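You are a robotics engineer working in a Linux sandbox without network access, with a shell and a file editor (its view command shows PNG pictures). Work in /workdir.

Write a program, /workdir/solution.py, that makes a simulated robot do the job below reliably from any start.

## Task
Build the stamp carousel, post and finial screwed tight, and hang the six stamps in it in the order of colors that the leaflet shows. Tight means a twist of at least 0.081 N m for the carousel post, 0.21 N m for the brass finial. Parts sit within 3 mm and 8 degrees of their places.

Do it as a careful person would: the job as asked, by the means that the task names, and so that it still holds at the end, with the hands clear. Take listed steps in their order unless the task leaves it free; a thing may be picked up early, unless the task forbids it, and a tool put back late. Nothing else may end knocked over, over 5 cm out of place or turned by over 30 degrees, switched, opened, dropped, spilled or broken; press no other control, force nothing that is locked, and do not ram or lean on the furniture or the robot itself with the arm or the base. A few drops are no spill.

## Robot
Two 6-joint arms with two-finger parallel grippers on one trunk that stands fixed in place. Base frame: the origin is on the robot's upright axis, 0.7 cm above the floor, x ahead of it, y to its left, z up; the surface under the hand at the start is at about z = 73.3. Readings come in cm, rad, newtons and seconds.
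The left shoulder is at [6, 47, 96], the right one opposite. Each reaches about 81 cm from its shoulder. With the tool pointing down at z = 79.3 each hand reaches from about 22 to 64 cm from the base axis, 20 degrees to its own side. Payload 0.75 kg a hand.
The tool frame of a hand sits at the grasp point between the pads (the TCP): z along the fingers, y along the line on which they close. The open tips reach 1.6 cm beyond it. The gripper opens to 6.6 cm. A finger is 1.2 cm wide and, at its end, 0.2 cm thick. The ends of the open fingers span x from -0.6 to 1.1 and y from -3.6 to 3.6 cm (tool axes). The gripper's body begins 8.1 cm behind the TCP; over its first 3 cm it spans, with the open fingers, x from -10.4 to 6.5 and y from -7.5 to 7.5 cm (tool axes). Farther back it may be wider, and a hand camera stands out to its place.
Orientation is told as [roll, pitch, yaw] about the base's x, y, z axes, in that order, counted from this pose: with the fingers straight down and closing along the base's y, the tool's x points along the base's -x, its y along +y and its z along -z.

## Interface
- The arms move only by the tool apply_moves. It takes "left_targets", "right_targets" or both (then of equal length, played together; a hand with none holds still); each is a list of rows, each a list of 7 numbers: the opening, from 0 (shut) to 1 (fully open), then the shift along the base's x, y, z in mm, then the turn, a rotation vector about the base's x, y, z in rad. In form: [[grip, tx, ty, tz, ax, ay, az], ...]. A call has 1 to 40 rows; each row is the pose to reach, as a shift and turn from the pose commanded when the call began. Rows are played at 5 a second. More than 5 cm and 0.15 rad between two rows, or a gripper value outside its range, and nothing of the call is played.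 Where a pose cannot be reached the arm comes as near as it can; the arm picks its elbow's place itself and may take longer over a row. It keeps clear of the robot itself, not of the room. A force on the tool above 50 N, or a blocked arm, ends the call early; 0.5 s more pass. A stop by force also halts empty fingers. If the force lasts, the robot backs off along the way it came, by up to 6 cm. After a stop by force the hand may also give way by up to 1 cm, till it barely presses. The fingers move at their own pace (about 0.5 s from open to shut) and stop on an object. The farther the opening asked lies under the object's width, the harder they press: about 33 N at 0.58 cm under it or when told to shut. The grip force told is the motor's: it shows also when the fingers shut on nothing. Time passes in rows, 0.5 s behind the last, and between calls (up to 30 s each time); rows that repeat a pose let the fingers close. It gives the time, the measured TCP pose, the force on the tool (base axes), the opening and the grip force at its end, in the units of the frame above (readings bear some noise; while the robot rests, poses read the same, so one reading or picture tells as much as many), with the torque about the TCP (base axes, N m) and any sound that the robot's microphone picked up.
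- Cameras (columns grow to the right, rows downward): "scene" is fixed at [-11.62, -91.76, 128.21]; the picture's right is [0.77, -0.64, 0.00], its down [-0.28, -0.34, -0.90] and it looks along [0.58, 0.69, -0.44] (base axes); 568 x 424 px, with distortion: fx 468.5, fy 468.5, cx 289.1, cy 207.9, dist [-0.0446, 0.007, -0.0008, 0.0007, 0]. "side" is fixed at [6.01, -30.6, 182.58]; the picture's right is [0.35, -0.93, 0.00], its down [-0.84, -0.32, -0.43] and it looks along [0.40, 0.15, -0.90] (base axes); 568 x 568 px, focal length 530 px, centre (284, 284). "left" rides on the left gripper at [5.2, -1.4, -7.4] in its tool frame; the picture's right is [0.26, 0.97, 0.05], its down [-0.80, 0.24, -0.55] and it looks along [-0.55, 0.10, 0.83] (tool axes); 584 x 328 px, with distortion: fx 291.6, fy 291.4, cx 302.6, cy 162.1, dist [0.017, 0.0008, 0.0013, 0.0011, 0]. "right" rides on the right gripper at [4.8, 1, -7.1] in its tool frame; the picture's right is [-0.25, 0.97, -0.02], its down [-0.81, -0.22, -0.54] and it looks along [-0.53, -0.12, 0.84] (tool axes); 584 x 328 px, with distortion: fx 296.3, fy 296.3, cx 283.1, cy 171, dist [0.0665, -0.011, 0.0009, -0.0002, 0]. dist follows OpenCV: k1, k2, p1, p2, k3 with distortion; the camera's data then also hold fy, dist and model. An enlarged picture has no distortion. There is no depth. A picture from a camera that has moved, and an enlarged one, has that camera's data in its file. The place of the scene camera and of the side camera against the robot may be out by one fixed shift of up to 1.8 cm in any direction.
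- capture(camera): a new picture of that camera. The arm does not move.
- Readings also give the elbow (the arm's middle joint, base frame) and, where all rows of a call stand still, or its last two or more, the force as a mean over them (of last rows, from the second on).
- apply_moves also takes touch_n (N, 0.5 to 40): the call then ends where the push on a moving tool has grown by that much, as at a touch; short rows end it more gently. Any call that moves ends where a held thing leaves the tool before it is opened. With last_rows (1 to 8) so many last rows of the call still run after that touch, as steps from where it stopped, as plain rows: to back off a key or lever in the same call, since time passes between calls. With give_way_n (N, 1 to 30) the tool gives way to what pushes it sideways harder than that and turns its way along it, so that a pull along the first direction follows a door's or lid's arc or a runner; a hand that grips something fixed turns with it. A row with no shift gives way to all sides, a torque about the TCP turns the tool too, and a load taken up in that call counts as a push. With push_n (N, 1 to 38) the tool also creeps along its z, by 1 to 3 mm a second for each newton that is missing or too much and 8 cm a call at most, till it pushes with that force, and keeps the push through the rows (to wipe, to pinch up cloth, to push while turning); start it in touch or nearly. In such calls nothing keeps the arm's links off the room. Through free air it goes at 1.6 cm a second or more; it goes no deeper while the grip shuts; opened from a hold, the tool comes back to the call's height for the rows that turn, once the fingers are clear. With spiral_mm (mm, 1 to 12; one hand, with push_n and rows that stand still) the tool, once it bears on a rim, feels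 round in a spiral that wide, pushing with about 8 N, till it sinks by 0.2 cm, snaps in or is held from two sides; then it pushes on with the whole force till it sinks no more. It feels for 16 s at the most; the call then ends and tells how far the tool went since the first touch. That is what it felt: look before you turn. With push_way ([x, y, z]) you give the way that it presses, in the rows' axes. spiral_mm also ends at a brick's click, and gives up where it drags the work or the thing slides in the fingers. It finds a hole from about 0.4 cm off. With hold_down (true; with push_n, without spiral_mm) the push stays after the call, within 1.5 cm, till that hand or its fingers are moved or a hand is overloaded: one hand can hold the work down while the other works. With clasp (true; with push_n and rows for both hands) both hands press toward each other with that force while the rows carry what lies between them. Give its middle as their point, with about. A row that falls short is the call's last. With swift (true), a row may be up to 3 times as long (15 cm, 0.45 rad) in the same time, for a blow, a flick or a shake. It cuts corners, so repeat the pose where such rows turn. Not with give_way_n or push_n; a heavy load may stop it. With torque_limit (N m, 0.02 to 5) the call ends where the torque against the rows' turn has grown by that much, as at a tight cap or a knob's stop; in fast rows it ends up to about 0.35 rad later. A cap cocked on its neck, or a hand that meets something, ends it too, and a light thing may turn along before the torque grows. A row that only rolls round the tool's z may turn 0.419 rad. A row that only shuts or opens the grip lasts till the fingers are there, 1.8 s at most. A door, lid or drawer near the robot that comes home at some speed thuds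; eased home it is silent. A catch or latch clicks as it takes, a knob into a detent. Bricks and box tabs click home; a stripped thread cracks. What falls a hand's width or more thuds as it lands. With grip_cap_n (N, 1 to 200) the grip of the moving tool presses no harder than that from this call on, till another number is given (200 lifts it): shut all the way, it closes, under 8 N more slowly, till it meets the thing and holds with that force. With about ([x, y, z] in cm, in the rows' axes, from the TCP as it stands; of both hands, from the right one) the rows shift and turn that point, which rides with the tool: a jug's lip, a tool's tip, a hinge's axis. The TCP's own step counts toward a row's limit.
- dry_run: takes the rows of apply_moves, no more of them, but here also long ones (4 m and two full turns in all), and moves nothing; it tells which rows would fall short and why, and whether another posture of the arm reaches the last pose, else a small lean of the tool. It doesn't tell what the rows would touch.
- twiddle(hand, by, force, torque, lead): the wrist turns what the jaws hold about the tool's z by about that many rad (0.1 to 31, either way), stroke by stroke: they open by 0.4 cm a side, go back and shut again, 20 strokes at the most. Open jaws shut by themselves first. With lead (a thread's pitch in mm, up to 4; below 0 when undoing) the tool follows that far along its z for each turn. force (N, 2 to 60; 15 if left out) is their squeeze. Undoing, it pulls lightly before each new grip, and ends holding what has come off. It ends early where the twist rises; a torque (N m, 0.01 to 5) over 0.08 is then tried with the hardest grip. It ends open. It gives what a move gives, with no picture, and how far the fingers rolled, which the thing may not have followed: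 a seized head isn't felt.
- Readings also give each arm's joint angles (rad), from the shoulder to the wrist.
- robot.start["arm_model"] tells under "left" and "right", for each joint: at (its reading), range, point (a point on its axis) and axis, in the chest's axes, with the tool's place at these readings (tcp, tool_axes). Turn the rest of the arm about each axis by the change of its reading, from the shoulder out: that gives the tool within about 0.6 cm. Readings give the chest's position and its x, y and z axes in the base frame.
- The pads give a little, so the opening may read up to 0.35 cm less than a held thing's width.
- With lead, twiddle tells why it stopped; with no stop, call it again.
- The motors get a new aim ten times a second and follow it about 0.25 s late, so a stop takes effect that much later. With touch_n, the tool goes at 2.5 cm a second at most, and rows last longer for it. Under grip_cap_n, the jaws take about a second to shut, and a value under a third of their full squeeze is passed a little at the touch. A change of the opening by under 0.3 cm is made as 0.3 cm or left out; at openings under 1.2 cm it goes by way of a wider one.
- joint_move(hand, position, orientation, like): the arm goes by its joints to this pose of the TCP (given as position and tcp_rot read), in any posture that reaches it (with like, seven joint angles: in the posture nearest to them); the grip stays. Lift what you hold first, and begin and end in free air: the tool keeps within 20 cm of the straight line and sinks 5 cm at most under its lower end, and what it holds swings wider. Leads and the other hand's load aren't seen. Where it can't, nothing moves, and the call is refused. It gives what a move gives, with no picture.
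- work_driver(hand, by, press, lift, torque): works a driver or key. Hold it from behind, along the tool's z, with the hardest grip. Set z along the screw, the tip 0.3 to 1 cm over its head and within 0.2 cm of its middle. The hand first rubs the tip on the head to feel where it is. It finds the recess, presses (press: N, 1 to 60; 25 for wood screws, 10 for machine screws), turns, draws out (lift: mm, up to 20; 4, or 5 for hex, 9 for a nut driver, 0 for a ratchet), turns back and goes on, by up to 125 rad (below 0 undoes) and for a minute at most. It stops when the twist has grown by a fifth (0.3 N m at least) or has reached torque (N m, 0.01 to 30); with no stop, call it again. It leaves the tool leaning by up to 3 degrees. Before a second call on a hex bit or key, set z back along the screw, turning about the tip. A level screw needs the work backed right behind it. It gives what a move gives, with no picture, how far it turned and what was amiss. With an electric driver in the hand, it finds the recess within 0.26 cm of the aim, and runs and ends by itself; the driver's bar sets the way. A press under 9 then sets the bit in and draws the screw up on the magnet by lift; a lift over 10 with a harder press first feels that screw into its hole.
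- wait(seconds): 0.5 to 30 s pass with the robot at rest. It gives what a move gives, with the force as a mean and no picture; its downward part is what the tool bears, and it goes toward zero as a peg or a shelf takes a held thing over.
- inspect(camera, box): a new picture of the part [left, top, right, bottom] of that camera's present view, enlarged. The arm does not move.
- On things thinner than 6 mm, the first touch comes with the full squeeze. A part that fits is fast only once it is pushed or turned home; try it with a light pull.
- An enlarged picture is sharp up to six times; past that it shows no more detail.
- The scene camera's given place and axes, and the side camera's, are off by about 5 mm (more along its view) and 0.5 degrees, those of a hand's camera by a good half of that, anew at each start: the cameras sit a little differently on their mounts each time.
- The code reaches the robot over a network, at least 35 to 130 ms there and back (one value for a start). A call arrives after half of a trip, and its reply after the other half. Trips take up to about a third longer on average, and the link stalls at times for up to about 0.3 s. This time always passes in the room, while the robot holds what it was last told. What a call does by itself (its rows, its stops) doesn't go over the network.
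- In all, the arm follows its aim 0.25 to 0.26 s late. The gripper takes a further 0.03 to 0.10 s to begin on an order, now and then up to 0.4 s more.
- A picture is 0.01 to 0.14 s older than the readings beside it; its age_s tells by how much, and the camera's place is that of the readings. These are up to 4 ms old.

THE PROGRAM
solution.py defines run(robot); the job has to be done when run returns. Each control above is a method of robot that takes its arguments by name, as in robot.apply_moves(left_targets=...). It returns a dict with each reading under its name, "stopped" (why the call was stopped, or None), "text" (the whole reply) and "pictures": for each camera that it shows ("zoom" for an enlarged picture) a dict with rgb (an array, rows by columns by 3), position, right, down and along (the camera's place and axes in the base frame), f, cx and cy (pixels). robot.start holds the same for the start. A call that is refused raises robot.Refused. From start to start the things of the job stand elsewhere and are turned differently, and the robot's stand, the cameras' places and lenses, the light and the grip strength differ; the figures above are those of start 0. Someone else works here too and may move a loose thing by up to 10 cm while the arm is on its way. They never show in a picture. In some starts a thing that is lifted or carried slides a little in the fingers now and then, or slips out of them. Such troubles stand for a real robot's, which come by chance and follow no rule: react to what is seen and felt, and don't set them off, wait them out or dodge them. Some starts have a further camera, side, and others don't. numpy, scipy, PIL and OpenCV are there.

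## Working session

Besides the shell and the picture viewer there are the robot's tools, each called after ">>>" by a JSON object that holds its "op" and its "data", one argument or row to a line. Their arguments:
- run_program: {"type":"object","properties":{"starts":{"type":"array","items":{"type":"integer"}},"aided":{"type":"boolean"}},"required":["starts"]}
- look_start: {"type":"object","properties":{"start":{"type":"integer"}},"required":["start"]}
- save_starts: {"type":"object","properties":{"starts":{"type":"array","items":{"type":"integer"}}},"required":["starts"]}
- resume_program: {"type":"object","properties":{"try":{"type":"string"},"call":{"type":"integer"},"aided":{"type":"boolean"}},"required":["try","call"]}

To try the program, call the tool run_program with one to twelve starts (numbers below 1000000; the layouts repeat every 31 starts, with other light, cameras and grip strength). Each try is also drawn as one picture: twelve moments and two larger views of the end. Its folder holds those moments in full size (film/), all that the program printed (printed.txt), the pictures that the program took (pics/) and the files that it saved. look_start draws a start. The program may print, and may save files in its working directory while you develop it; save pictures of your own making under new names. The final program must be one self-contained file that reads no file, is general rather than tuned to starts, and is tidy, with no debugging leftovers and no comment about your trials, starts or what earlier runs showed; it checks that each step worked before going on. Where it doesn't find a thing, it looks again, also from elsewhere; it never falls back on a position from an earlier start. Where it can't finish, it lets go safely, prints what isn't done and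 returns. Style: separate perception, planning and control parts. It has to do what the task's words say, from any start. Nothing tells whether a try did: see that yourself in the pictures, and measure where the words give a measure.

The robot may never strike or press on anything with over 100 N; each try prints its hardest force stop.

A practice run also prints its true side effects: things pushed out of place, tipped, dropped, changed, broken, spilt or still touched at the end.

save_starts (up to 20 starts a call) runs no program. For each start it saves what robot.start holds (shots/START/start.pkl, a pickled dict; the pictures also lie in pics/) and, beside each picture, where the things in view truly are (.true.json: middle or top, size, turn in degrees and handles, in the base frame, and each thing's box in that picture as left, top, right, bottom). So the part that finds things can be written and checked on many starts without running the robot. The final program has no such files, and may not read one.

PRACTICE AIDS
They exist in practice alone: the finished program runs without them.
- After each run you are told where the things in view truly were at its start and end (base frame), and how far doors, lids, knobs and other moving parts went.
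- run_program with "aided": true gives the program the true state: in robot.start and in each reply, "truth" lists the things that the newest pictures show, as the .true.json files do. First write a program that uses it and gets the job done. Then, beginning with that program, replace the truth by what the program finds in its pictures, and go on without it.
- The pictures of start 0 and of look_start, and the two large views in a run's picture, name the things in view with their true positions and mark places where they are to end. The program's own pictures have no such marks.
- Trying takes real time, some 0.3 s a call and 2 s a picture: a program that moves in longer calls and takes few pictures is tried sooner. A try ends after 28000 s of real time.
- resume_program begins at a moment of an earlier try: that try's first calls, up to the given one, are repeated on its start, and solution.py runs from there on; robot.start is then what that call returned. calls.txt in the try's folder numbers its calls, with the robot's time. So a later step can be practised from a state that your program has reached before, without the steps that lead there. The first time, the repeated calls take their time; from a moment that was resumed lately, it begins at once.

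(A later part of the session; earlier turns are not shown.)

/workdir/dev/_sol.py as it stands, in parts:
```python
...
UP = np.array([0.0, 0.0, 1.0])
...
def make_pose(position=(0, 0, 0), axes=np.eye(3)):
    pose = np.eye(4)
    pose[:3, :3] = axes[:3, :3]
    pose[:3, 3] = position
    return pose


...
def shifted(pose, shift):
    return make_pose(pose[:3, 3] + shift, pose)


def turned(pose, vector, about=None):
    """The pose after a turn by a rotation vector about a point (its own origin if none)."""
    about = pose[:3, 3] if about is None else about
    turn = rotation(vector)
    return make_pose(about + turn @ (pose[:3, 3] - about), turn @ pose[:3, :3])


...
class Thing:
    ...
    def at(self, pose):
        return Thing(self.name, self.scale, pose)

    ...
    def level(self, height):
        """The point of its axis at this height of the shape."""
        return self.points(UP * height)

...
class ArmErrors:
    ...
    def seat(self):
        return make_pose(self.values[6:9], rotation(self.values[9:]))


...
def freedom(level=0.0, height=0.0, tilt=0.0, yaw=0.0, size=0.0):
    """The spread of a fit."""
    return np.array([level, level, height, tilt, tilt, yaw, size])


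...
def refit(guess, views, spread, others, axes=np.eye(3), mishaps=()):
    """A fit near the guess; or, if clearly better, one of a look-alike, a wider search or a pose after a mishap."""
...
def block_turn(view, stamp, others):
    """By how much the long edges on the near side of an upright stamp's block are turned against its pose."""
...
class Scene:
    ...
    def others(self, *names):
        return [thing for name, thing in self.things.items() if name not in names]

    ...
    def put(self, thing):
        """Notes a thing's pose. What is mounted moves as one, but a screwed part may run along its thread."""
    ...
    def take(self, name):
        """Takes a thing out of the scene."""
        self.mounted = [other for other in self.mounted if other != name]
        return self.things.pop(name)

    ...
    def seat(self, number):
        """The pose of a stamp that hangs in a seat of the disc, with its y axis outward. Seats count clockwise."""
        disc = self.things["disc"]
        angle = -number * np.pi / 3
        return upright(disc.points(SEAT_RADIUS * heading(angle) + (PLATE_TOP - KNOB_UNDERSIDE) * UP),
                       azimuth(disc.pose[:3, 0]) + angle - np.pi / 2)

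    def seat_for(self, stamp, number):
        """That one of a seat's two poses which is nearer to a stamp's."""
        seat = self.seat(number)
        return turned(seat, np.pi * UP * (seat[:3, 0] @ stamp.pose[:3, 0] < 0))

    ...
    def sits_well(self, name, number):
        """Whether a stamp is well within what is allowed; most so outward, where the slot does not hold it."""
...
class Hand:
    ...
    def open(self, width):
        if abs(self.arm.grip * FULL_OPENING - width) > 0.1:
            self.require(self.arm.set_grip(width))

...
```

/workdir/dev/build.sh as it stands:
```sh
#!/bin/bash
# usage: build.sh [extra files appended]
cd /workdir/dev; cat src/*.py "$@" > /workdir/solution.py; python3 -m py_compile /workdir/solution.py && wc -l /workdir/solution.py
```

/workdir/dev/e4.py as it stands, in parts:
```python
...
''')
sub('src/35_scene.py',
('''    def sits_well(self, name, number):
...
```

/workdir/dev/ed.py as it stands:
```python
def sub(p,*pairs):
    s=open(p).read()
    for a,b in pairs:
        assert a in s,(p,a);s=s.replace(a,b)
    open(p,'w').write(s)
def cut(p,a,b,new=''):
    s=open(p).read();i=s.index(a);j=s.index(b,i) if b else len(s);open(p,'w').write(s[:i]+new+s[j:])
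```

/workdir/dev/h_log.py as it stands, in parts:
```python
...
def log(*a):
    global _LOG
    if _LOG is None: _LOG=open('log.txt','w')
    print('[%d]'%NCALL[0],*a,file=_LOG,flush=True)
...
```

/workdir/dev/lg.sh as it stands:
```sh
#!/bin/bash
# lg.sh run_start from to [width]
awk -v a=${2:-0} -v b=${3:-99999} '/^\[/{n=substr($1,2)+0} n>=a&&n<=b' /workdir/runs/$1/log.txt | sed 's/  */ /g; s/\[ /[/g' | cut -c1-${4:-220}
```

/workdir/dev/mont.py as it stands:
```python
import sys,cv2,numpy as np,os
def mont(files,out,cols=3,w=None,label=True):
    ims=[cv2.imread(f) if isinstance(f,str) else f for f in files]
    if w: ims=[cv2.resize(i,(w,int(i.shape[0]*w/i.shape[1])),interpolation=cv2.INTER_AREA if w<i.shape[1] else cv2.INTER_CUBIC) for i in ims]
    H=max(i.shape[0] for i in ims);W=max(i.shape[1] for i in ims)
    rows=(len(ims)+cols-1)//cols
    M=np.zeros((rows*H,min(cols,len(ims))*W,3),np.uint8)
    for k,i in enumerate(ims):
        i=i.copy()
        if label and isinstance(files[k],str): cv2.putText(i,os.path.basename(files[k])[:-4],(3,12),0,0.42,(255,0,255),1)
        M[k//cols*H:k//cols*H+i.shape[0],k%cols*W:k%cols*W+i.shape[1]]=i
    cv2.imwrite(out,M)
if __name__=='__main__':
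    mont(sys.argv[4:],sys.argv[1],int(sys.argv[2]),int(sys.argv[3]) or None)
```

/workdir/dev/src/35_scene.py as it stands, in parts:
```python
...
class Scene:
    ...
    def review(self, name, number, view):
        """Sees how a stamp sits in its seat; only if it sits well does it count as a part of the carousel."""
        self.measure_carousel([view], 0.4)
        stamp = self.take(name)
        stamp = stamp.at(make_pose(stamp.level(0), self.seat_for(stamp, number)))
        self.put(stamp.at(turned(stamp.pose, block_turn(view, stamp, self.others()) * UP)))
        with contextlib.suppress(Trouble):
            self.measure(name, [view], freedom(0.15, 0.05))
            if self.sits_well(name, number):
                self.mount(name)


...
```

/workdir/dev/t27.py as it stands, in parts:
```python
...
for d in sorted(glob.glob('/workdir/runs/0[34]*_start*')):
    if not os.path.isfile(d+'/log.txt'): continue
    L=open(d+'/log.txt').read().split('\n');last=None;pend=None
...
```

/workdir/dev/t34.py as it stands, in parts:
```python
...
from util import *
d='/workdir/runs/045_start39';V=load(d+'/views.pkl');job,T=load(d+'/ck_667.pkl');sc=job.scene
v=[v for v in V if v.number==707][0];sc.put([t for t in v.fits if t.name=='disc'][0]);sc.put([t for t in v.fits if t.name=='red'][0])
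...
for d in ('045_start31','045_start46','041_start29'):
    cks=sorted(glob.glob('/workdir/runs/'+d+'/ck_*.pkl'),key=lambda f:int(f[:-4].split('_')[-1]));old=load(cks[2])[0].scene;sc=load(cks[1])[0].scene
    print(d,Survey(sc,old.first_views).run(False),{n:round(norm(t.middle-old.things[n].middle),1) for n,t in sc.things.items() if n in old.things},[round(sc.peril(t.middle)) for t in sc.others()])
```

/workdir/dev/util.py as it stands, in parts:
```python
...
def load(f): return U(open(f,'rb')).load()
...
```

```bash
cd /workdir/dev && cat util.py | head -30 && cat > t35.py <<'EOF'
# replay the stamp reviews with the stamp's height taken from its seat
from util import *
import re
rows=[]
for d in sorted(glob.glob('/workdir/runs/046_start*')):
    V={v.number:v for v in load(d+'/views.pkl')}
    cks=sorted(int(f[:-4].split('_')[-1]) for f in glob.glob(d+'/ck_*.pkl'))
    for line in open(d+'/log.txt'):
        if 'SITS' not in line: continue
        n=int(line[1:line.index(']')]);v=V[max(k for k in V if k<=n)]
        tan,rad,yaw=map(float,re.search(r'tan (\S+) rad (\S+) dz \S+ yaw (\S+)',line).groups())
        old=np.array(re.search(r'\[([^\]]*)\] \[',line[8:]).group(1).split(),float)
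        job,T=load(d+'/ck_%d.pkl'%([k for k in cks if k>=n]+cks[-1:])[0]);sc=job.scene
        name=v.fits[-1].name;disc=[t for t in v.fits if t.name=='disc'][0]
        sc.put(disc);sc.things[name]=v.fits[-1]
        num=job.seats[name]
        st=sc.take(name);seat=sc.seat_for(st,num)
        st=st.at(make_pose(np.r_[st.level(0)[:2],seat[2,3]],seat))
        sc.put(st.at(turned(st.pose,block_turn(v,st,sc.others())*UP)))
        f=refit(sc.things[name],[v],freedom(0.15,float(sys.argv[1])),sc.others(name));t=f.thing
        off=(t.level(4.3)-t.at(seat).level(4.3))@sc.seat(num)[:3,:3]*10
        rows.append([*(old[:2]-[tan,rad]),*(off[:2]-[tan,rad]),off[2]])
        if 'False' in line or not sc.put(t) or not sc.sits_well(name,num): print(d[-7:],n,name,'q%.2f'%f.quality,old,off.round(1),'true',tan,rad)
rows=np.array(rows);print(len(rows),rows.mean(0),rows.std(0),abs(rows).max(0))
EOF
OMP_NUM_THREADS=1 python3 t35.py 0.05; OMP_NUM_THREADS=1 python3 t35.py 0.01
```

```text
import sys,pickle,glob,os,types,time
src=''.join(open(f).read() for f in sorted(glob.glob('/workdir/dev/src/*.py')))
open('/workdir/dev/_sol.py','w').write(src) if (not os.path.exists('/workdir/dev/_sol.py') or open('/workdir/dev/_sol.py').read()!=src) else None
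sys.path.insert(0,'/workdir/dev')
import _sol
from _sol import *
from mont import mont
np.set_printoptions(precision=2,suppress=True,linewidth=200)
class U(pickle.Unpickler):
    def find_class(s,m,n): return getattr(_sol,n) if m.startswith('<') else super().find_class(m,n)
def load(f): return U(open(f,'rb')).load()
def bgr(v): return cv2.cvtColor(v.rgb,cv2.COLOR_RGB2BGR)
def draw(v,things,im=None,k=1,col=(255,0,255)):
    v.carried=[]
    im=cv2.resize(bgr(v),None,fx=k,fy=k,interpolation=cv2.INTER_CUBIC) if im is None else im
    for t in things:
        if t.pose is None or not v.shows(t.middle,-t.reach): continue
        p=EdgeProbes(v,t,[o for o in things if o is not t and o.pose is not None],200)
        for u,o in zip(p.pixels,p.outline): cv2.circle(im,tuple(np.round(((u+.5)*k-.5)*16).astype(int)),10,col if o else (255,255,0),-1,cv2.LINE_AA,4)
    return im
def crop(v,things,t,px=400,f=1.15):
    v.carried=[]
    u=v.project(t.middle);h=f*t.reach*v.focal[0]/norm(t.middle-v.eye);k=px/(2*h)
    M=np.array([[k,0,px/2-k*u[0]],[0,k,px/2-k*u[1]]]);im=cv2.warpAffine(bgr(v),M,(px,px),flags=cv2.INTER_CUBIC)
    for t in things:
        if t.pose is None or not v.shows(t.middle,-t.reach): continue
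        p=EdgeProbes(v,t,[o for o in things if o is not t and o.pose is not None],200)
        for x,o in zip(p.pixels,p.outline): cv2.circle(im,tuple(np.round((M@np.r_[x,1])*16).astype(int)),14,(255,0,255) if o else (255,255,0),-1,cv2.LINE_AA,4)
    return im
NAMES={'carousel foot':'foot','carousel post':'post','stamp holder disc':'disc','brass finial':'finial',**{c+' office stamp':c for c in COLOURS}}
start39 667 yellow q0.85 [0.4 1.7 2.4] [ 0.   1.  -0.1] true 0.2 2.2
start39 814 white q0.91 [-0.1  1.6  3.2] [0.1 0.3 0.3] true 0.9 0.1
start39 895 red q0.85 [0.1 1.5 1.7] [ 0.3  0.7 -0.1] true 0.3 0.5
start46 531 green q0.49 [-0.3 -4.1  1. ] [-0.4 -4.4  0. ] true -0.0 -0.2
start46 724 black q0.72 [-0.2 -1.1 -3.3] [-0.  0. -0.] true 0.4 0.7
start46 838 red q0.77 [-0.2  1.6  1.9] [-0.1  0.9  0.4] true 0.2 0.4
start49 906 green q0.45 [1.6 1.9 2.8] [1.3 1.2 0.1] true -0.1 0.2
97 [-0.07 -0.02 -0.06 -0.02  0.11] [0.55 0.76 0.5  0.62 0.27] [1.7  3.9  1.44 4.22 1.89]
start39 667 yellow q0.86 [0.4 1.7 2.4] [ 0.  1. -0.] true 0.2 2.2
start39 814 white q0.91 [-0.1  1.6  3.2] [0.1 0.2 0. ] true 0.9 0.1
start39 895 red q0.84 [0.1 1.5 1.7] [ 0.3  0.7 -0. ] true 0.3 0.5
start46 531 green q0.49 [-0.3 -4.1  1. ] [-0.5 -4.4  0. ] true -0.0 -0.2
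start46 724 black q0.72 [-0.2 -1.1 -3.3] [-0.  0. -0.] true 0.4 0.7
start46 838 red q0.74 [-0.2  1.6  1.9] [-0.1  0.7  0. ] true 0.2 0.4
start49 906 green q0.46 [1.6 1.9 2.8] [1.3 1.2 0. ] true -0.1 0.2
97 [-0.07 -0.02 -0.06 -0.05  0.  ] [0.55 0.76 0.5  0.59 0.01] [1.7  3.9  1.43 4.23 0.02]
```

```bash
cd /workdir/dev && python3 - <<'EOF'
from ed import *
sub('src/35_scene.py',("""        stamp = stamp.at(make_pose(stamp.level(0), self.seat_for(stamp, number)))
""","""        seat = self.seat_for(stamp, number)
        stamp = stamp.at(shifted(seat, (stamp.level(0) - seat[:3, 3]) * [1, 1, 0]))
"""))
EOF
cat vw.py; python3 vw.py 046_start50 627; ./lg.sh 046_start50 586 614 150 | grep -v "fit q"; ./lg.sh 046_start50 630 746 150 | grep "HOP\|SURVEY\|STEP"
```

```text
from util import *
d=sorted(glob.glob('/workdir/runs/%s*'%sys.argv[1]),key=len)[0];V={v.number:v for v in load(d+'/views.pkl')}
ks=[int(x) for x in sys.argv[2:]] or list(V)[-6:]
ims=[]
for k in ks:
    im=draw(V[k],list({t.name:t for t in getattr(V[k],'fits',[])[::-1]}.values()));cv2.putText(im,'%d %s'%(k,V[k].side),(4,16),0,.55,(255,0,255),2);ims.append(im)
mont(ims,'../view/a.png',3,560)
[586] STEP hang the red stamp cpu 39
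[586] HOP red left tilt 0 cost 6.3 [36.4 9. 74.57] False
[587] go right [-0.09 -0.39 2.03 0. 1.4 -0. ] [0.2 0.3 -0.9]
[588] go left [0.61 0.47 1.54 0. 1.13 -0.18] [-0.6 0.8 0.9]
[591] move err [-0.8 -0.6 0.5] left p[43.76 20.61 84.6 ] lean[0.01 -0.36] F[-0.4 0.2 4.8] M[-0.02 0.02 0. ] w4.10 g0
[592] move err [-0. -0.9 1.2] left p[43.85 20.57 81.67] lean[0.07 -0.38] F[3.7 -2.1 6.1] M[0.18 0.33 0. ] w4.10 g0
[594] settle True 0 [0.2 -0.9 1. ]
[595] shut -0.13 left p[43.84 20.57 81.61] lean[0.11 -0.42] F[8.6 -4.7 9.2] M[0.12 0.45 -0.02] w2.48 g33
[596] move err [-0.4 -0.6 -1.7] left p[43.8 20.51 86.44] lean[-0.09 -0.21] F[-1. 0.8 -9.1] M[-0.3 -0.25 0.03] w2.48 g33
[598] in hand [0.35 0.04 0.95] [-1.7 -0.5 -57.3] w 2.48
[599] go left [0.89 0.56 1.43 0.01 1.12 0.1 ] [-0.3 -0.6 0.5]
[601] in hand [0.34 0. 0.95] [-1.9 -0.6 -57.3] w 2.48
[602] move err [-0.4 -0.7 1.2] left p[36.58 8.72 82.69] lean[1.23 -1.56] F[2.4 -3.7 4.8] M[0.35 0.13 -0.07] w2.48 g33
[603] settle True 1 [-1.4 1.3 0.3]
[604] move err [-0.8 0.9 0.6] left p[36.48 8.95 81.5 ] lean[0.74 -2.1 ] F[-11.2 12.1 3.1] M[0.22 0.24 0.06] w2.48 g33
[605] move err [-0.1 0.1 2.6] left p[36.61 8.8 81.03] lean[0.88 -2.21] F[-10.2 12.5 5.4] M[0.26 0.38 0.04] w2.48 g33
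[606] bear 0 moved [1.1 -0.2 0. ] left p[36.72 8.78 81.03] lean[1.11 -2.12] F[-0.7 0.7 -1.4] M[0.26 0.09 -0.03] w2.48 g33
[608] move err [-0.5 0.4 -0.8] left p[36.67 8.9 83.94] lean[1.43 -2.19] F[-0.9 0.9 -7.7] M[-0.27 -0.14 0.01] w4.07 g0
[609] move err [-1.1 0.6 -1. ] left p[36.48 9.07 86.83] lean[1.41 -2.2 ] F[0.3 0.6 -8.5] M[-0.33 -0.1 -0.03] w4.07 g0
[609] HOP red right tilt 33 cost 2.9 [35.33 -12.67 83.93] True
[611] go left [-0.09 -0.39 2.03 0. 1.4 -0. ] [0.8 -0.2 0.4]
[612] go right [1.27 0.83 1.04 -0.59 1.01 1.26] [-1.2 -0.1 0.3]
[711] SURVEY missing [] table 74.4 s 1.0444399963196074 
[711] HOP red right tilt 0 cost 0.7 [35.22 -12.42 83.76] True
```

View /workdir/view/a.png

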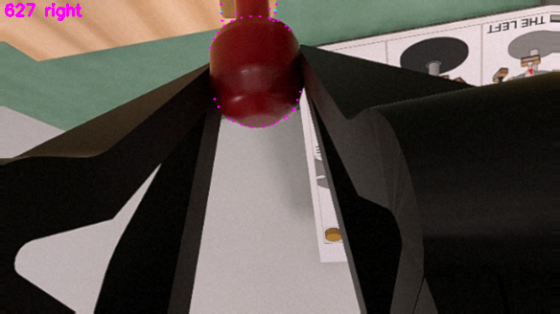

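```bash
cd /workdir/dev && cat src/44_transfers.py
```

```text
# ======================================================================================
# Planning: grasps, places to put things down, and the carousel's site
# ======================================================================================

Grip = collections.namedtuple("Grip", "height depth width most_tilt swing")
GRIPS = {"foot": Grip(2.8, 0.5, 0.8, 0, 0.0), "post": Grip(7.3, 0.5, 1.8, 135, 0.3),
         "disc": Grip(1.3, 0.6, 2.6, 45, 0.3), "finial": Grip(0.95, 0.65, 2.76, 135, 0.06),
         "stamp": Grip(KNOB_MIDDLE, 0.75, 2.5, 135, 0.3)}
TIPS, PAD_MIDDLE, FINGER_ROOM, HOVER = 1.6, 0.38, 1.5, 6.0

Screw = collections.namedtuple("Screw", "first_tips tips off_axis turns grip_force tight")
SCREWS = {"post": Screw(8.5, 6.5, 0.0, 4.25, 22, 0.081), "finial": Screw(0.3, 0.3, 0.12, 5.4, 15, 0.21)}


def opening_for(thing, tight=False):
    return GRIPS[thing.kind].width * thing.scale + FINGER_ROOM * (0.65 if tight else 1)


def slipped(thing, tool):
    """Poses into which a thing may have slid or swung between the fingers."""
    swing = tool[:3, 1] * (tool[:3, 1] @ turn_onto(thing.pose[:3, 2], UP))
    shares = np.linspace(0, 1, 1 + int(norm(swing) / 0.2))[1:]
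    return ([shifted(thing.pose, -down * UP) for down in (0.35, 0.7)]
            + [turned(thing.pose, share * swing, thing.level(GRIPS[thing.kind].height)) for share in shares])


def stud_grasps(foot, way):
    """Tool poses in the foot's frame, just over the boss, with one finger behind the stud and one ahead on a way."""
    depth, across, poses = GRIPS["foot"].depth, azimuth(way @ foot.pose[:3, :3]) + np.pi / 2, []
    for tilt, skew in itertools.product(np.radians(np.arange(-56, 57, 8)), (0.0, -0.35, 0.35)):
        height = BOSS_TOP * foot.scale + 0.2 + depth * (np.cos(tilt) + abs(np.sin(tilt)))
        poses += yawed(make_pose(height * UP, tool_axes(across + skew, tilt))
                       @ inverse(make_pose([PAD_MIDDLE, 0, TIPS - depth])), 2)
    return np.array(poses)


def grasps_of(thing, shallow=False):
    """Tool poses in the thing's frame: the fingers close across its axis and are tilted against it by any angle."""
    grip, poses = GRIPS[thing.kind], []
    depth = 0.4 if shallow else grip.depth
    for tilt in np.radians(np.arange(-grip.most_tilt, grip.most_tilt + 1, 11.25)):
        height = grip.height * thing.scale + max(0, depth * np.cos(tilt) + 0.45 * abs(np.sin(tilt)) - grip.depth)
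        pad = [PAD_MIDDLE, 0, TIPS - depth]
        if tilt == 0 and thing.kind in SCREWS:
            height, pad = SCREWS[thing.kind].first_tips * thing.scale, [SCREWS[thing.kind].off_axis, 0, TIPS]
        poses += yawed(make_pose(height * UP, tool_axes(0, tilt)) @ inverse(make_pose(pad)), 48 if shallow else 24)
    return np.array(poses)


def backed(pose, distance):
    """A tool pose drawn back along the fingers."""
    return pose @ make_pose(-distance * UP)


def pointing_down(kinematics, point, roll):
    """The pose of the tool that points straight down at a point with the wrist rolled by this much."""
    posture = kinematics.solve(make_pose(point, tool_axes(0)))
    return kinematics.forward(np.r_[posture[:5], roll * kinematics.mirror])


def effort(kinematics, postures):
    """How awkward postures are; infinite where they are no good."""
    slack = kinematics.slack(postures)
    return np.where(slack > 0, 0.15 / (abs(slack) + 0.08) + 0.3 * postures[..., 3] ** 2 + 0.04 * postures[..., 5] ** 2,
                    np.inf)


def poor_view(arm, grasps):
    """The cost of grasps in which the camera sees a thing end on, so that its top hides the rest."""
    return 4 * np.maximum(0, 0.4 - np.arccos(grasps[:, 2, :3] @ unit(arm.mount[:3, 3])))


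def bad_record(arm, tools):
    """The cost of tool poses like those that the present step has tried before."""
    return sum(1.5 * (norm((tools - tried)[:, :3, 3]) < 3) * (norm(rotation_vector(inverse(tried) @ tools)) < 0.5)
               for tried in arm.tried)


class Berth:
    """A pose of a thing, and what it costs each arm to take it there or to bring it there with each grasp.

    The thing comes and goes by `shifts`. Costs are hopeful until they have been checked against the obstacles.
    """

    def __init__(self, transfer, pose, shifts, fee=0.0):
        self.transfer, self.pose = transfer, pose
        self.floor = min(transfer.thing.at(pose).skin[:, 2].min(), transfer.scene.table + 0.7)
        tools = pose @ transfer.grasps
        ways = np.array([tools, backed(tools, HOVER / 2), backed(tools, HOVER)]
                        + [make_pose(shift) @ tools for shift in shifts])
        self.postures = np.array([arm.kinematics.solve(ways) for arm in transfer.arms])
        lowest = (tools[:, 2, :3] @ hand_solid(transfer.opening).corners.T).min(axis=1) + tools[:, 2, 3]
        self.costs = np.array([effort(arm.kinematics, own).max(axis=0) + poor_view(arm, transfer.grasps)
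                               + bad_record(arm, tools) for arm, own in zip(transfer.arms, self.postures)])
        self.costs += np.where(lowest > self.floor + (-0.15 if transfer.tight else 0.1),
                               fee + 1.5 * (1 + tools[:, 2, 2]) + 3 * np.maximum(0, self.floor + 0.1 - lowest), np.inf)
        self.checked = np.zeros(self.costs.shape, bool)

    def check(self, choice):
        """Adds the cost of a tight squeeze for one arm and grasp. Returns whether that had been done before."""
        if self.checked[choice]:
            return True
        transfer, (arm, grasp) = self.transfer, choice
        kinematics, gaps = transfer.arms[arm].kinematics, []
        for posture in self.postures[arm, :, grasp]:
            apart = norm(transfer.carousel - place(kinematics.forward(posture), TIPS * UP)) > 3.0
            obstacles = np.vstack([transfer.loose, transfer.carousel[apart]])
            gaps.append(Planner(kinematics, obstacles, self.floor, transfer.opening).clearance(posture))
            if gaps[-1] < 0.3:
                break
        self.costs[choice] += 2 * max(0, 1.4 - min(gaps)) ** 2 if min(gaps) >= 0.3 else np.inf
        self.checked[choice] = True
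        return False


Hop = collections.namedtuple("Hop", "cost name side grasp opening goal final")
NO_HOP = Hop(np.inf, None, None, None, None, None, False)


class Transfer:
    """Plans how a thing gets to a goal: with which arm and grasp, and whether it is put down for a new grip.

    A `tight` transfer makes do with a narrow opening and the very tips of the fingers.
    """

    LIFT = [5 * UP]
    REGRASP_FEE = 2.0

    def __init__(self, scene, arms, thing, grasps=None, ignored=(), tight=False):
        self.scene, self.arms, self.thing, self.tight = scene, arms, thing, tight
        self.grasps = grasps_of(thing, tight) if grasps is None else grasps
        self.opening = round(opening_for(thing, tight), 1)
        self.loose = scene.obstacles(thing.name, *scene.mounted, *ignored)
        self.carousel = np.vstack([np.zeros((0, 3))]
                                  + [scene.things[name].skin for name in scene.mounted if name != thing.name])

    def first_hop(self, poses, shifts):
        """The first hop of the cheapest way to one of these poses; it may be one that takes another thing aside."""
        hop = self._cheapest(poses, shifts)
        loose = self.scene.others(self.thing.name, "leaflet", *self.scene.mounted)
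        neighbours = sorted((other for other in loose if self.scene.slot_of(other) is None),
                            key=lambda other: norm(other.middle - self.thing.middle))[:3]
        for blockers in [*itertools.combinations(neighbours, 1), *itertools.combinations(neighbours, 2)]:
            if hop.cost < np.inf:
                break
            freed = Transfer(self.scene, self.arms, self.thing, ignored=[other.name for other in blockers])
            wanted = freed._cheapest(poses, shifts)
            if wanted.cost < np.inf:
                aside = Transfer(self.scene, self.arms, blockers[0])
                taken = np.vstack([place(pose @ wanted.grasp, hand_solid(self.opening).corners)
                                   for pose in (self.thing.pose, wanted.goal)] + [blockers[0].skin])
                hop = aside._direct([Berth(aside, blockers[0].pose, self.LIFT)], aside._parks(aside._rest(), taken))
        if hop.cost == np.inf:
            hop = Transfer(self.scene, self.arms, self.thing, tight=True)._cheapest(poses, shifts)
        if hop.cost == np.inf:
            raise OutOfReach(f"there is no way to take {self.thing} to its place")
        return hop

    def best_grasp(self, shifts):
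        """The hop for taking hold of the thing where it is."""
        hop = self._direct([], [Berth(self, self.thing.pose, shifts)])
        if hop.cost == np.inf:
            raise OutOfReach(f"there is no way to take hold of {self.thing}")
        return hop

    def parking_pose(self):
        """Where to put down the thing that is in the hand, well away from the carousel."""
        shunned = self.scene.things["foot"].points(lathe((14, 0))[0])
        rests = [np.eye(4)] + ([lying(self.thing)] if self.thing.kind != "disc" else [])
        for finger_room, rest in itertools.product((0 * UP, 1.6 * UP), rests):
            hop = self._direct([], self._parks(shifted(rest, finger_room), shunned))
            if hop.cost < np.inf:
                return shifted(hop.goal, -finger_room)
        raise Trouble(f"there is no place to put {self.thing} down")

    def _rest(self):
        return lying(self.thing) if lean(self.thing.pose) > 1 else np.eye(4)

    def _cheapest(self, poses, shifts):
        straight = (self.grasps[:, 2, 2] < -0.999) | (self.thing.kind not in SCREWS)
        goals = [Berth(self, pose, shifts, np.where(straight, 0, np.inf)) for pose in poses]
        start = Berth(self, self.thing.pose, self.LIFT)
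        hop = self._direct([start], goals)
        if hop.cost > self.REGRASP_FEE + 2:
            standing = self._parks(np.eye(4))
            hop = min(hop, self._by_way_of(start, standing, goals), key=lambda own: own.cost)
            if hop.cost == np.inf and lean(self.thing.pose) > 1:
                hop = min(self._direct([start], standing), self._by_way_of(start, self._parks(self._rest()), standing),
                          key=lambda own: own.cost)
        return hop._replace(final=any(hop.goal is pose for pose in poses))

    def _parks(self, rest, shunned=np.zeros((0, 3))):
        """Berths on flat ground, well away from everything else."""
        scene, radius = self.scene, norm(self.thing.at(rest).skin[:, :2]).max()
        spots, rooms = scene.spots[scene.room > radius + 1.5], scene.room[scene.room > radius + 1.5]
        gaps = cKDTree(np.vstack([self.loose, self.carousel, shunned])[:, :2]).query(spots[:, :2])[0] - radius
        reaches = np.min([norm((spots - arm.kinematics.shoulder)[:, :2]) for arm in self.arms], axis=0)
        fees = (0.005 * (norm(spots - self.thing.middle) + norm(spots - scene.things["foot"].middle))
                + 0.1 * np.maximum(0, 7 - gaps) + 0.1 * np.maximum(0, 6 - rooms) + 0.1 * scene.peril(spots)
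                + 0.02 * np.maximum(0, abs(reaches - 42) - 8) + np.where(gaps < 2, np.inf, 0))
        parks = []
        while len(parks) < 100 and np.isfinite(fees).any():
            best = fees.argmin()
            parks += [Berth(self, shifted(pose, spots[best]), self.LIFT, fees[best]) for pose in yawed(rest, 8)]
            fees[norm(spots - spots[best]) < 7] = np.inf
        return parks

    def _hop(self, cost, choice, berth):
        arm, grasp = choice
        return Hop(cost, self.thing.name, self.arms[arm].side, self.grasps[grasp], self.opening, berth.pose, False)

    def _direct(self, starts, goals):
        while goals:
            costs = np.array([goal.costs for goal in goals]) + sum(start.costs for start in starts)
            number, *choice = np.unravel_index(costs.argmin(), costs.shape)
            if costs.min() == np.inf:
                break
            if all(berth.check(tuple(choice)) for berth in [*starts, goals[number]]):
                return self._hop(costs.min(), choice, goals[number])
        return NO_HOP

    def _by_way_of(self, start, parks, goals):
        while parks:
            middle, ends = np.array([park.costs for park in parks]), np.array([goal.costs for goal in goals])
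            there, onward = middle + start.costs, middle + ends.min(axis=0)
            costs = there.min(axis=(1, 2)) + onward.min(axis=(1, 2)) + self.REGRASP_FEE
            best = costs.argmin()
            if costs[best] == np.inf:
                break
            first, second = (np.unravel_index(own[best].argmin(), start.costs.shape) for own in (there, onward))
            goal = min(goals, key=lambda berth, choice=second: berth.costs[choice])
            if start.check(first) and goal.check(second) and parks[best].check(first) and parks[best].check(second):
                return self._hop(costs[best], first, parks[best])
        return NO_HOP


def building_site(scene, arms):
    """Where the foot is to stand: one arm must reach it from straight above, and the stamps must get to it.

    The foot is slid there, so the way has to be over bare table.
    """
    foot, here = scene.things["foot"], scene.things["foot"].level(0)
    radius = foot.shape.radius * foot.scale

    def nearest(point):
        return min((arm.kinematics for arm in arms), key=lambda own: norm(own.shoulder - point))

    builder = nearest(scene.things["post"].middle)
    hanger = nearest(np.mean([scene.things[name].middle for name in COLOURS], axis=0))
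    bare = scene.room * (scene.spots[:, 2] < scene.table + BOARD_THICKNESS / 2)
    things, spots = cKDTree(scene.obstacles("foot")[:, :2]), cKDTree(scene.spots[:, :2])
    sites = np.vstack([here, scene.spots[bare > radius + 1.0]])
    tools = np.array([pointing_down(builder, site + (16.5 * foot.scale + HOVER + 0.5) * UP, 0.0) for site in sites])
    costs = (effort(builder, builder.solve(tools)) + 0.01 * norm(sites - here) + 0.8 * (norm(sites - here) > 0)
             + 0.02 * np.maximum(0, norm((sites - builder.shoulder)[:, :2]) - 47) ** 2
             + 0.015 * np.maximum(0, norm((sites - hanger.shoulder)[:, :2]) - 56) ** 2
             + 0.04 * np.maximum(0, radius + 8 - things.query(sites[:, :2])[0]) ** 2
             + 0.1 * np.maximum(0, radius + 5 - bare[spots.query(sites[:, :2])[1]]) ** 2)
    for site in sites[np.argsort(costs)[:np.isfinite(costs).sum()]]:
        way = np.linspace(here, site, 20)[:, :2]
        room = np.minimum(bare[spots.query(way)[1]] + 0.5, things.query(way)[0] - 0.5)
        if room.min() >= min(radius + 0.5, room[0] - 0.3):
            return site
    raise Trouble("there is no free place for the carousel within reach")


def all_round(point):
    """Upright poses at a point, for a thing whose turn about its axis is free."""
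    return [shifted(pose, point) for pose in yawed(np.eye(4), 12)]
```

```bash
cd /workdir/dev && sed -n 1,110p src/20_views.py
```

```text
# ======================================================================================
# Perception: pictures and self-calibration
# ======================================================================================

class ArmErrors:
    """What separates an arm's readings from the truth: the joints' zeros and the camera's seat."""

    SPREAD = np.r_[np.radians([0.4, 0.4, 0.4, 2.0, 1.5, 4.0]), 0.2, 0.2, 0.5, np.radians([0.25, 0.25, 0.25])]

    def __init__(self, kinematics):
        self.kinematics = kinematics
        self.values = np.zeros(12)

    @property
    def joints(self):
        return self.values[:6]

    @property
    def seat(self):
        return make_pose(self.values[6:9], rotation(self.values[9:]))


class View:
    """A picture of a hand's camera, freed of distortion, with the pose that it was taken from."""

    TONES = (20 * np.sqrt(np.arange(256) + 12.0)).astype(np.float32)

    def __init__(self, picture, errors, motors, mount, opening):
        self.focal = np.array([picture["f"], picture.get("fy", picture["f"])])
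        self.centre = np.array([picture["cx"], picture["cy"]]) - 0.5
        self.size = np.array(picture["rgb"].shape[1::-1])
        matrix = np.array([[self.focal[0], 0, self.centre[0]], [0, self.focal[1], self.centre[1]], [0, 0, 1]])
        source = cv2.initUndistortRectifyMap(matrix, np.array(picture.get("dist", np.zeros(5)), float), None,
                                             matrix, tuple(self.size), cv2.CV_32FC2)[0]
        self.rgb = cv2.remap(np.asarray(picture["rgb"], np.uint8), source, None, cv2.INTER_CUBIC,
                             borderMode=cv2.BORDER_REPLICATE)
        self.errors, self.motors, self.mount, self.opening = errors, motors, mount, opening
        self.carried = []
        self.given = inverse(errors.kinematics.forward(motors)) @ stated_pose(picture)
        self.update()

    def update(self):
        """Works the camera's and the tool's true poses out from the arm's errors as now known."""
        camera = self.errors.kinematics.forward(self.motors + self.errors.joints) @ self.given
        self.tool = camera @ inverse(self.mount)
        self.pose = camera @ self.errors.seat
        self.eye = self.pose[:3, 3]

    def imagined(self, tool, opening):
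        """The same camera, with what the hand carries, at another pose of the tool and opening of the fingers."""
        view, motion = copy.copy(self), tool @ inverse(self.tool)
        view.tool, view.pose, view.eye, view.opening = tool, motion @ self.pose, place(motion, self.eye), opening
        view.carried = [thing.at(motion @ thing.pose) for thing in self.carried]
        return view

    def project(self, points):
        local = (points - self.eye) @ self.pose[:3, :3]
        return local[..., :2] / np.maximum(local[..., 2:], 0.2) * self.focal + self.centre

    def rays(self, pixels):
        flat = (pixels - self.centre) / self.focal
        return unit(flat @ self.pose[:3, :2].T + self.pose[:3, 2])

    def on_plane(self, pixels, point, normal=UP):
        rays = self.rays(pixels)
        return self.eye + rays * ((point - self.eye) @ normal / (rays @ normal))[..., None]

    def shows(self, point, margin=0.0):
        """Whether a point is inside the picture's frame, by a margin in cm."""
        depth, pixel = (point - self.eye) @ self.pose[:3, 2], self.project(point)
        return depth > 2 and min(*pixel, *(self.size - pixel)) > margin * self.focal[0] / depth

    def softened(self, pixels):
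        """The picture with its dark tones spread out, blurred to suit steps of so many pixels."""
        return cv2.GaussianBlur(cv2.LUT(self.rgb, self.TONES), (0, 0), max(0.7, 0.5 * pixels))


def stated_pose(picture):
    axes = np.column_stack([picture["right"], picture["down"], picture["along"]])
    return make_pose(picture["position"], Rotation.from_matrix(axes).as_matrix())


def sample(image, pixels, how=cv2.INTER_LINEAR):
    """Image values at an array of pixel positions; zero outside."""
    grid = np.asarray(pixels, np.float32)
    values = cv2.remap(image, grid.reshape(grid.shape[0], -1, 2), None, how)
    return values.reshape(grid.shape[:-1] + image.shape[2:])


def peak_offset(before, peak, after):
    """Where a parabola through three neighbouring values has its top."""
    return np.clip(0.5 * (before - after) / np.minimum(before - 2 * peak + after, -1e-9), -0.5, 0.5)


class Sheet:
    """A plane with a pixel grid on it, seen from the front: x to the right, y upward, z toward the viewer."""

    def __init__(self, point, normal, size, pixels_per_cm):
        right = unit(np.cross(UP, normal))
        self.pose = make_pose(point, np.column_stack([right, np.cross(unit(normal), right), unit(normal)]))
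        self.density = pixels_per_cm
        self.size = (np.array(size) * pixels_per_cm).astype(int)

    def points(self, pixels):
        flat = (np.asarray(pixels) - self.size / 2) / self.density * [1, -1]
        return flat @ self.pose[:3, :2].T + self.pose[:3, 3]

    def grid(self):
        return self.points(np.dstack(np.meshgrid(np.arange(self.size[0]), np.arange(self.size[1]))))
```

```bash
cd /workdir/dev && ./build.sh h_log.py h2.py && df -h /workdir | tail -1 && du -sh ../runs
```

```text
2681 /workdir/solution.py
/dev/vda        252G   20G   62G  25% /
18G	../runs
```

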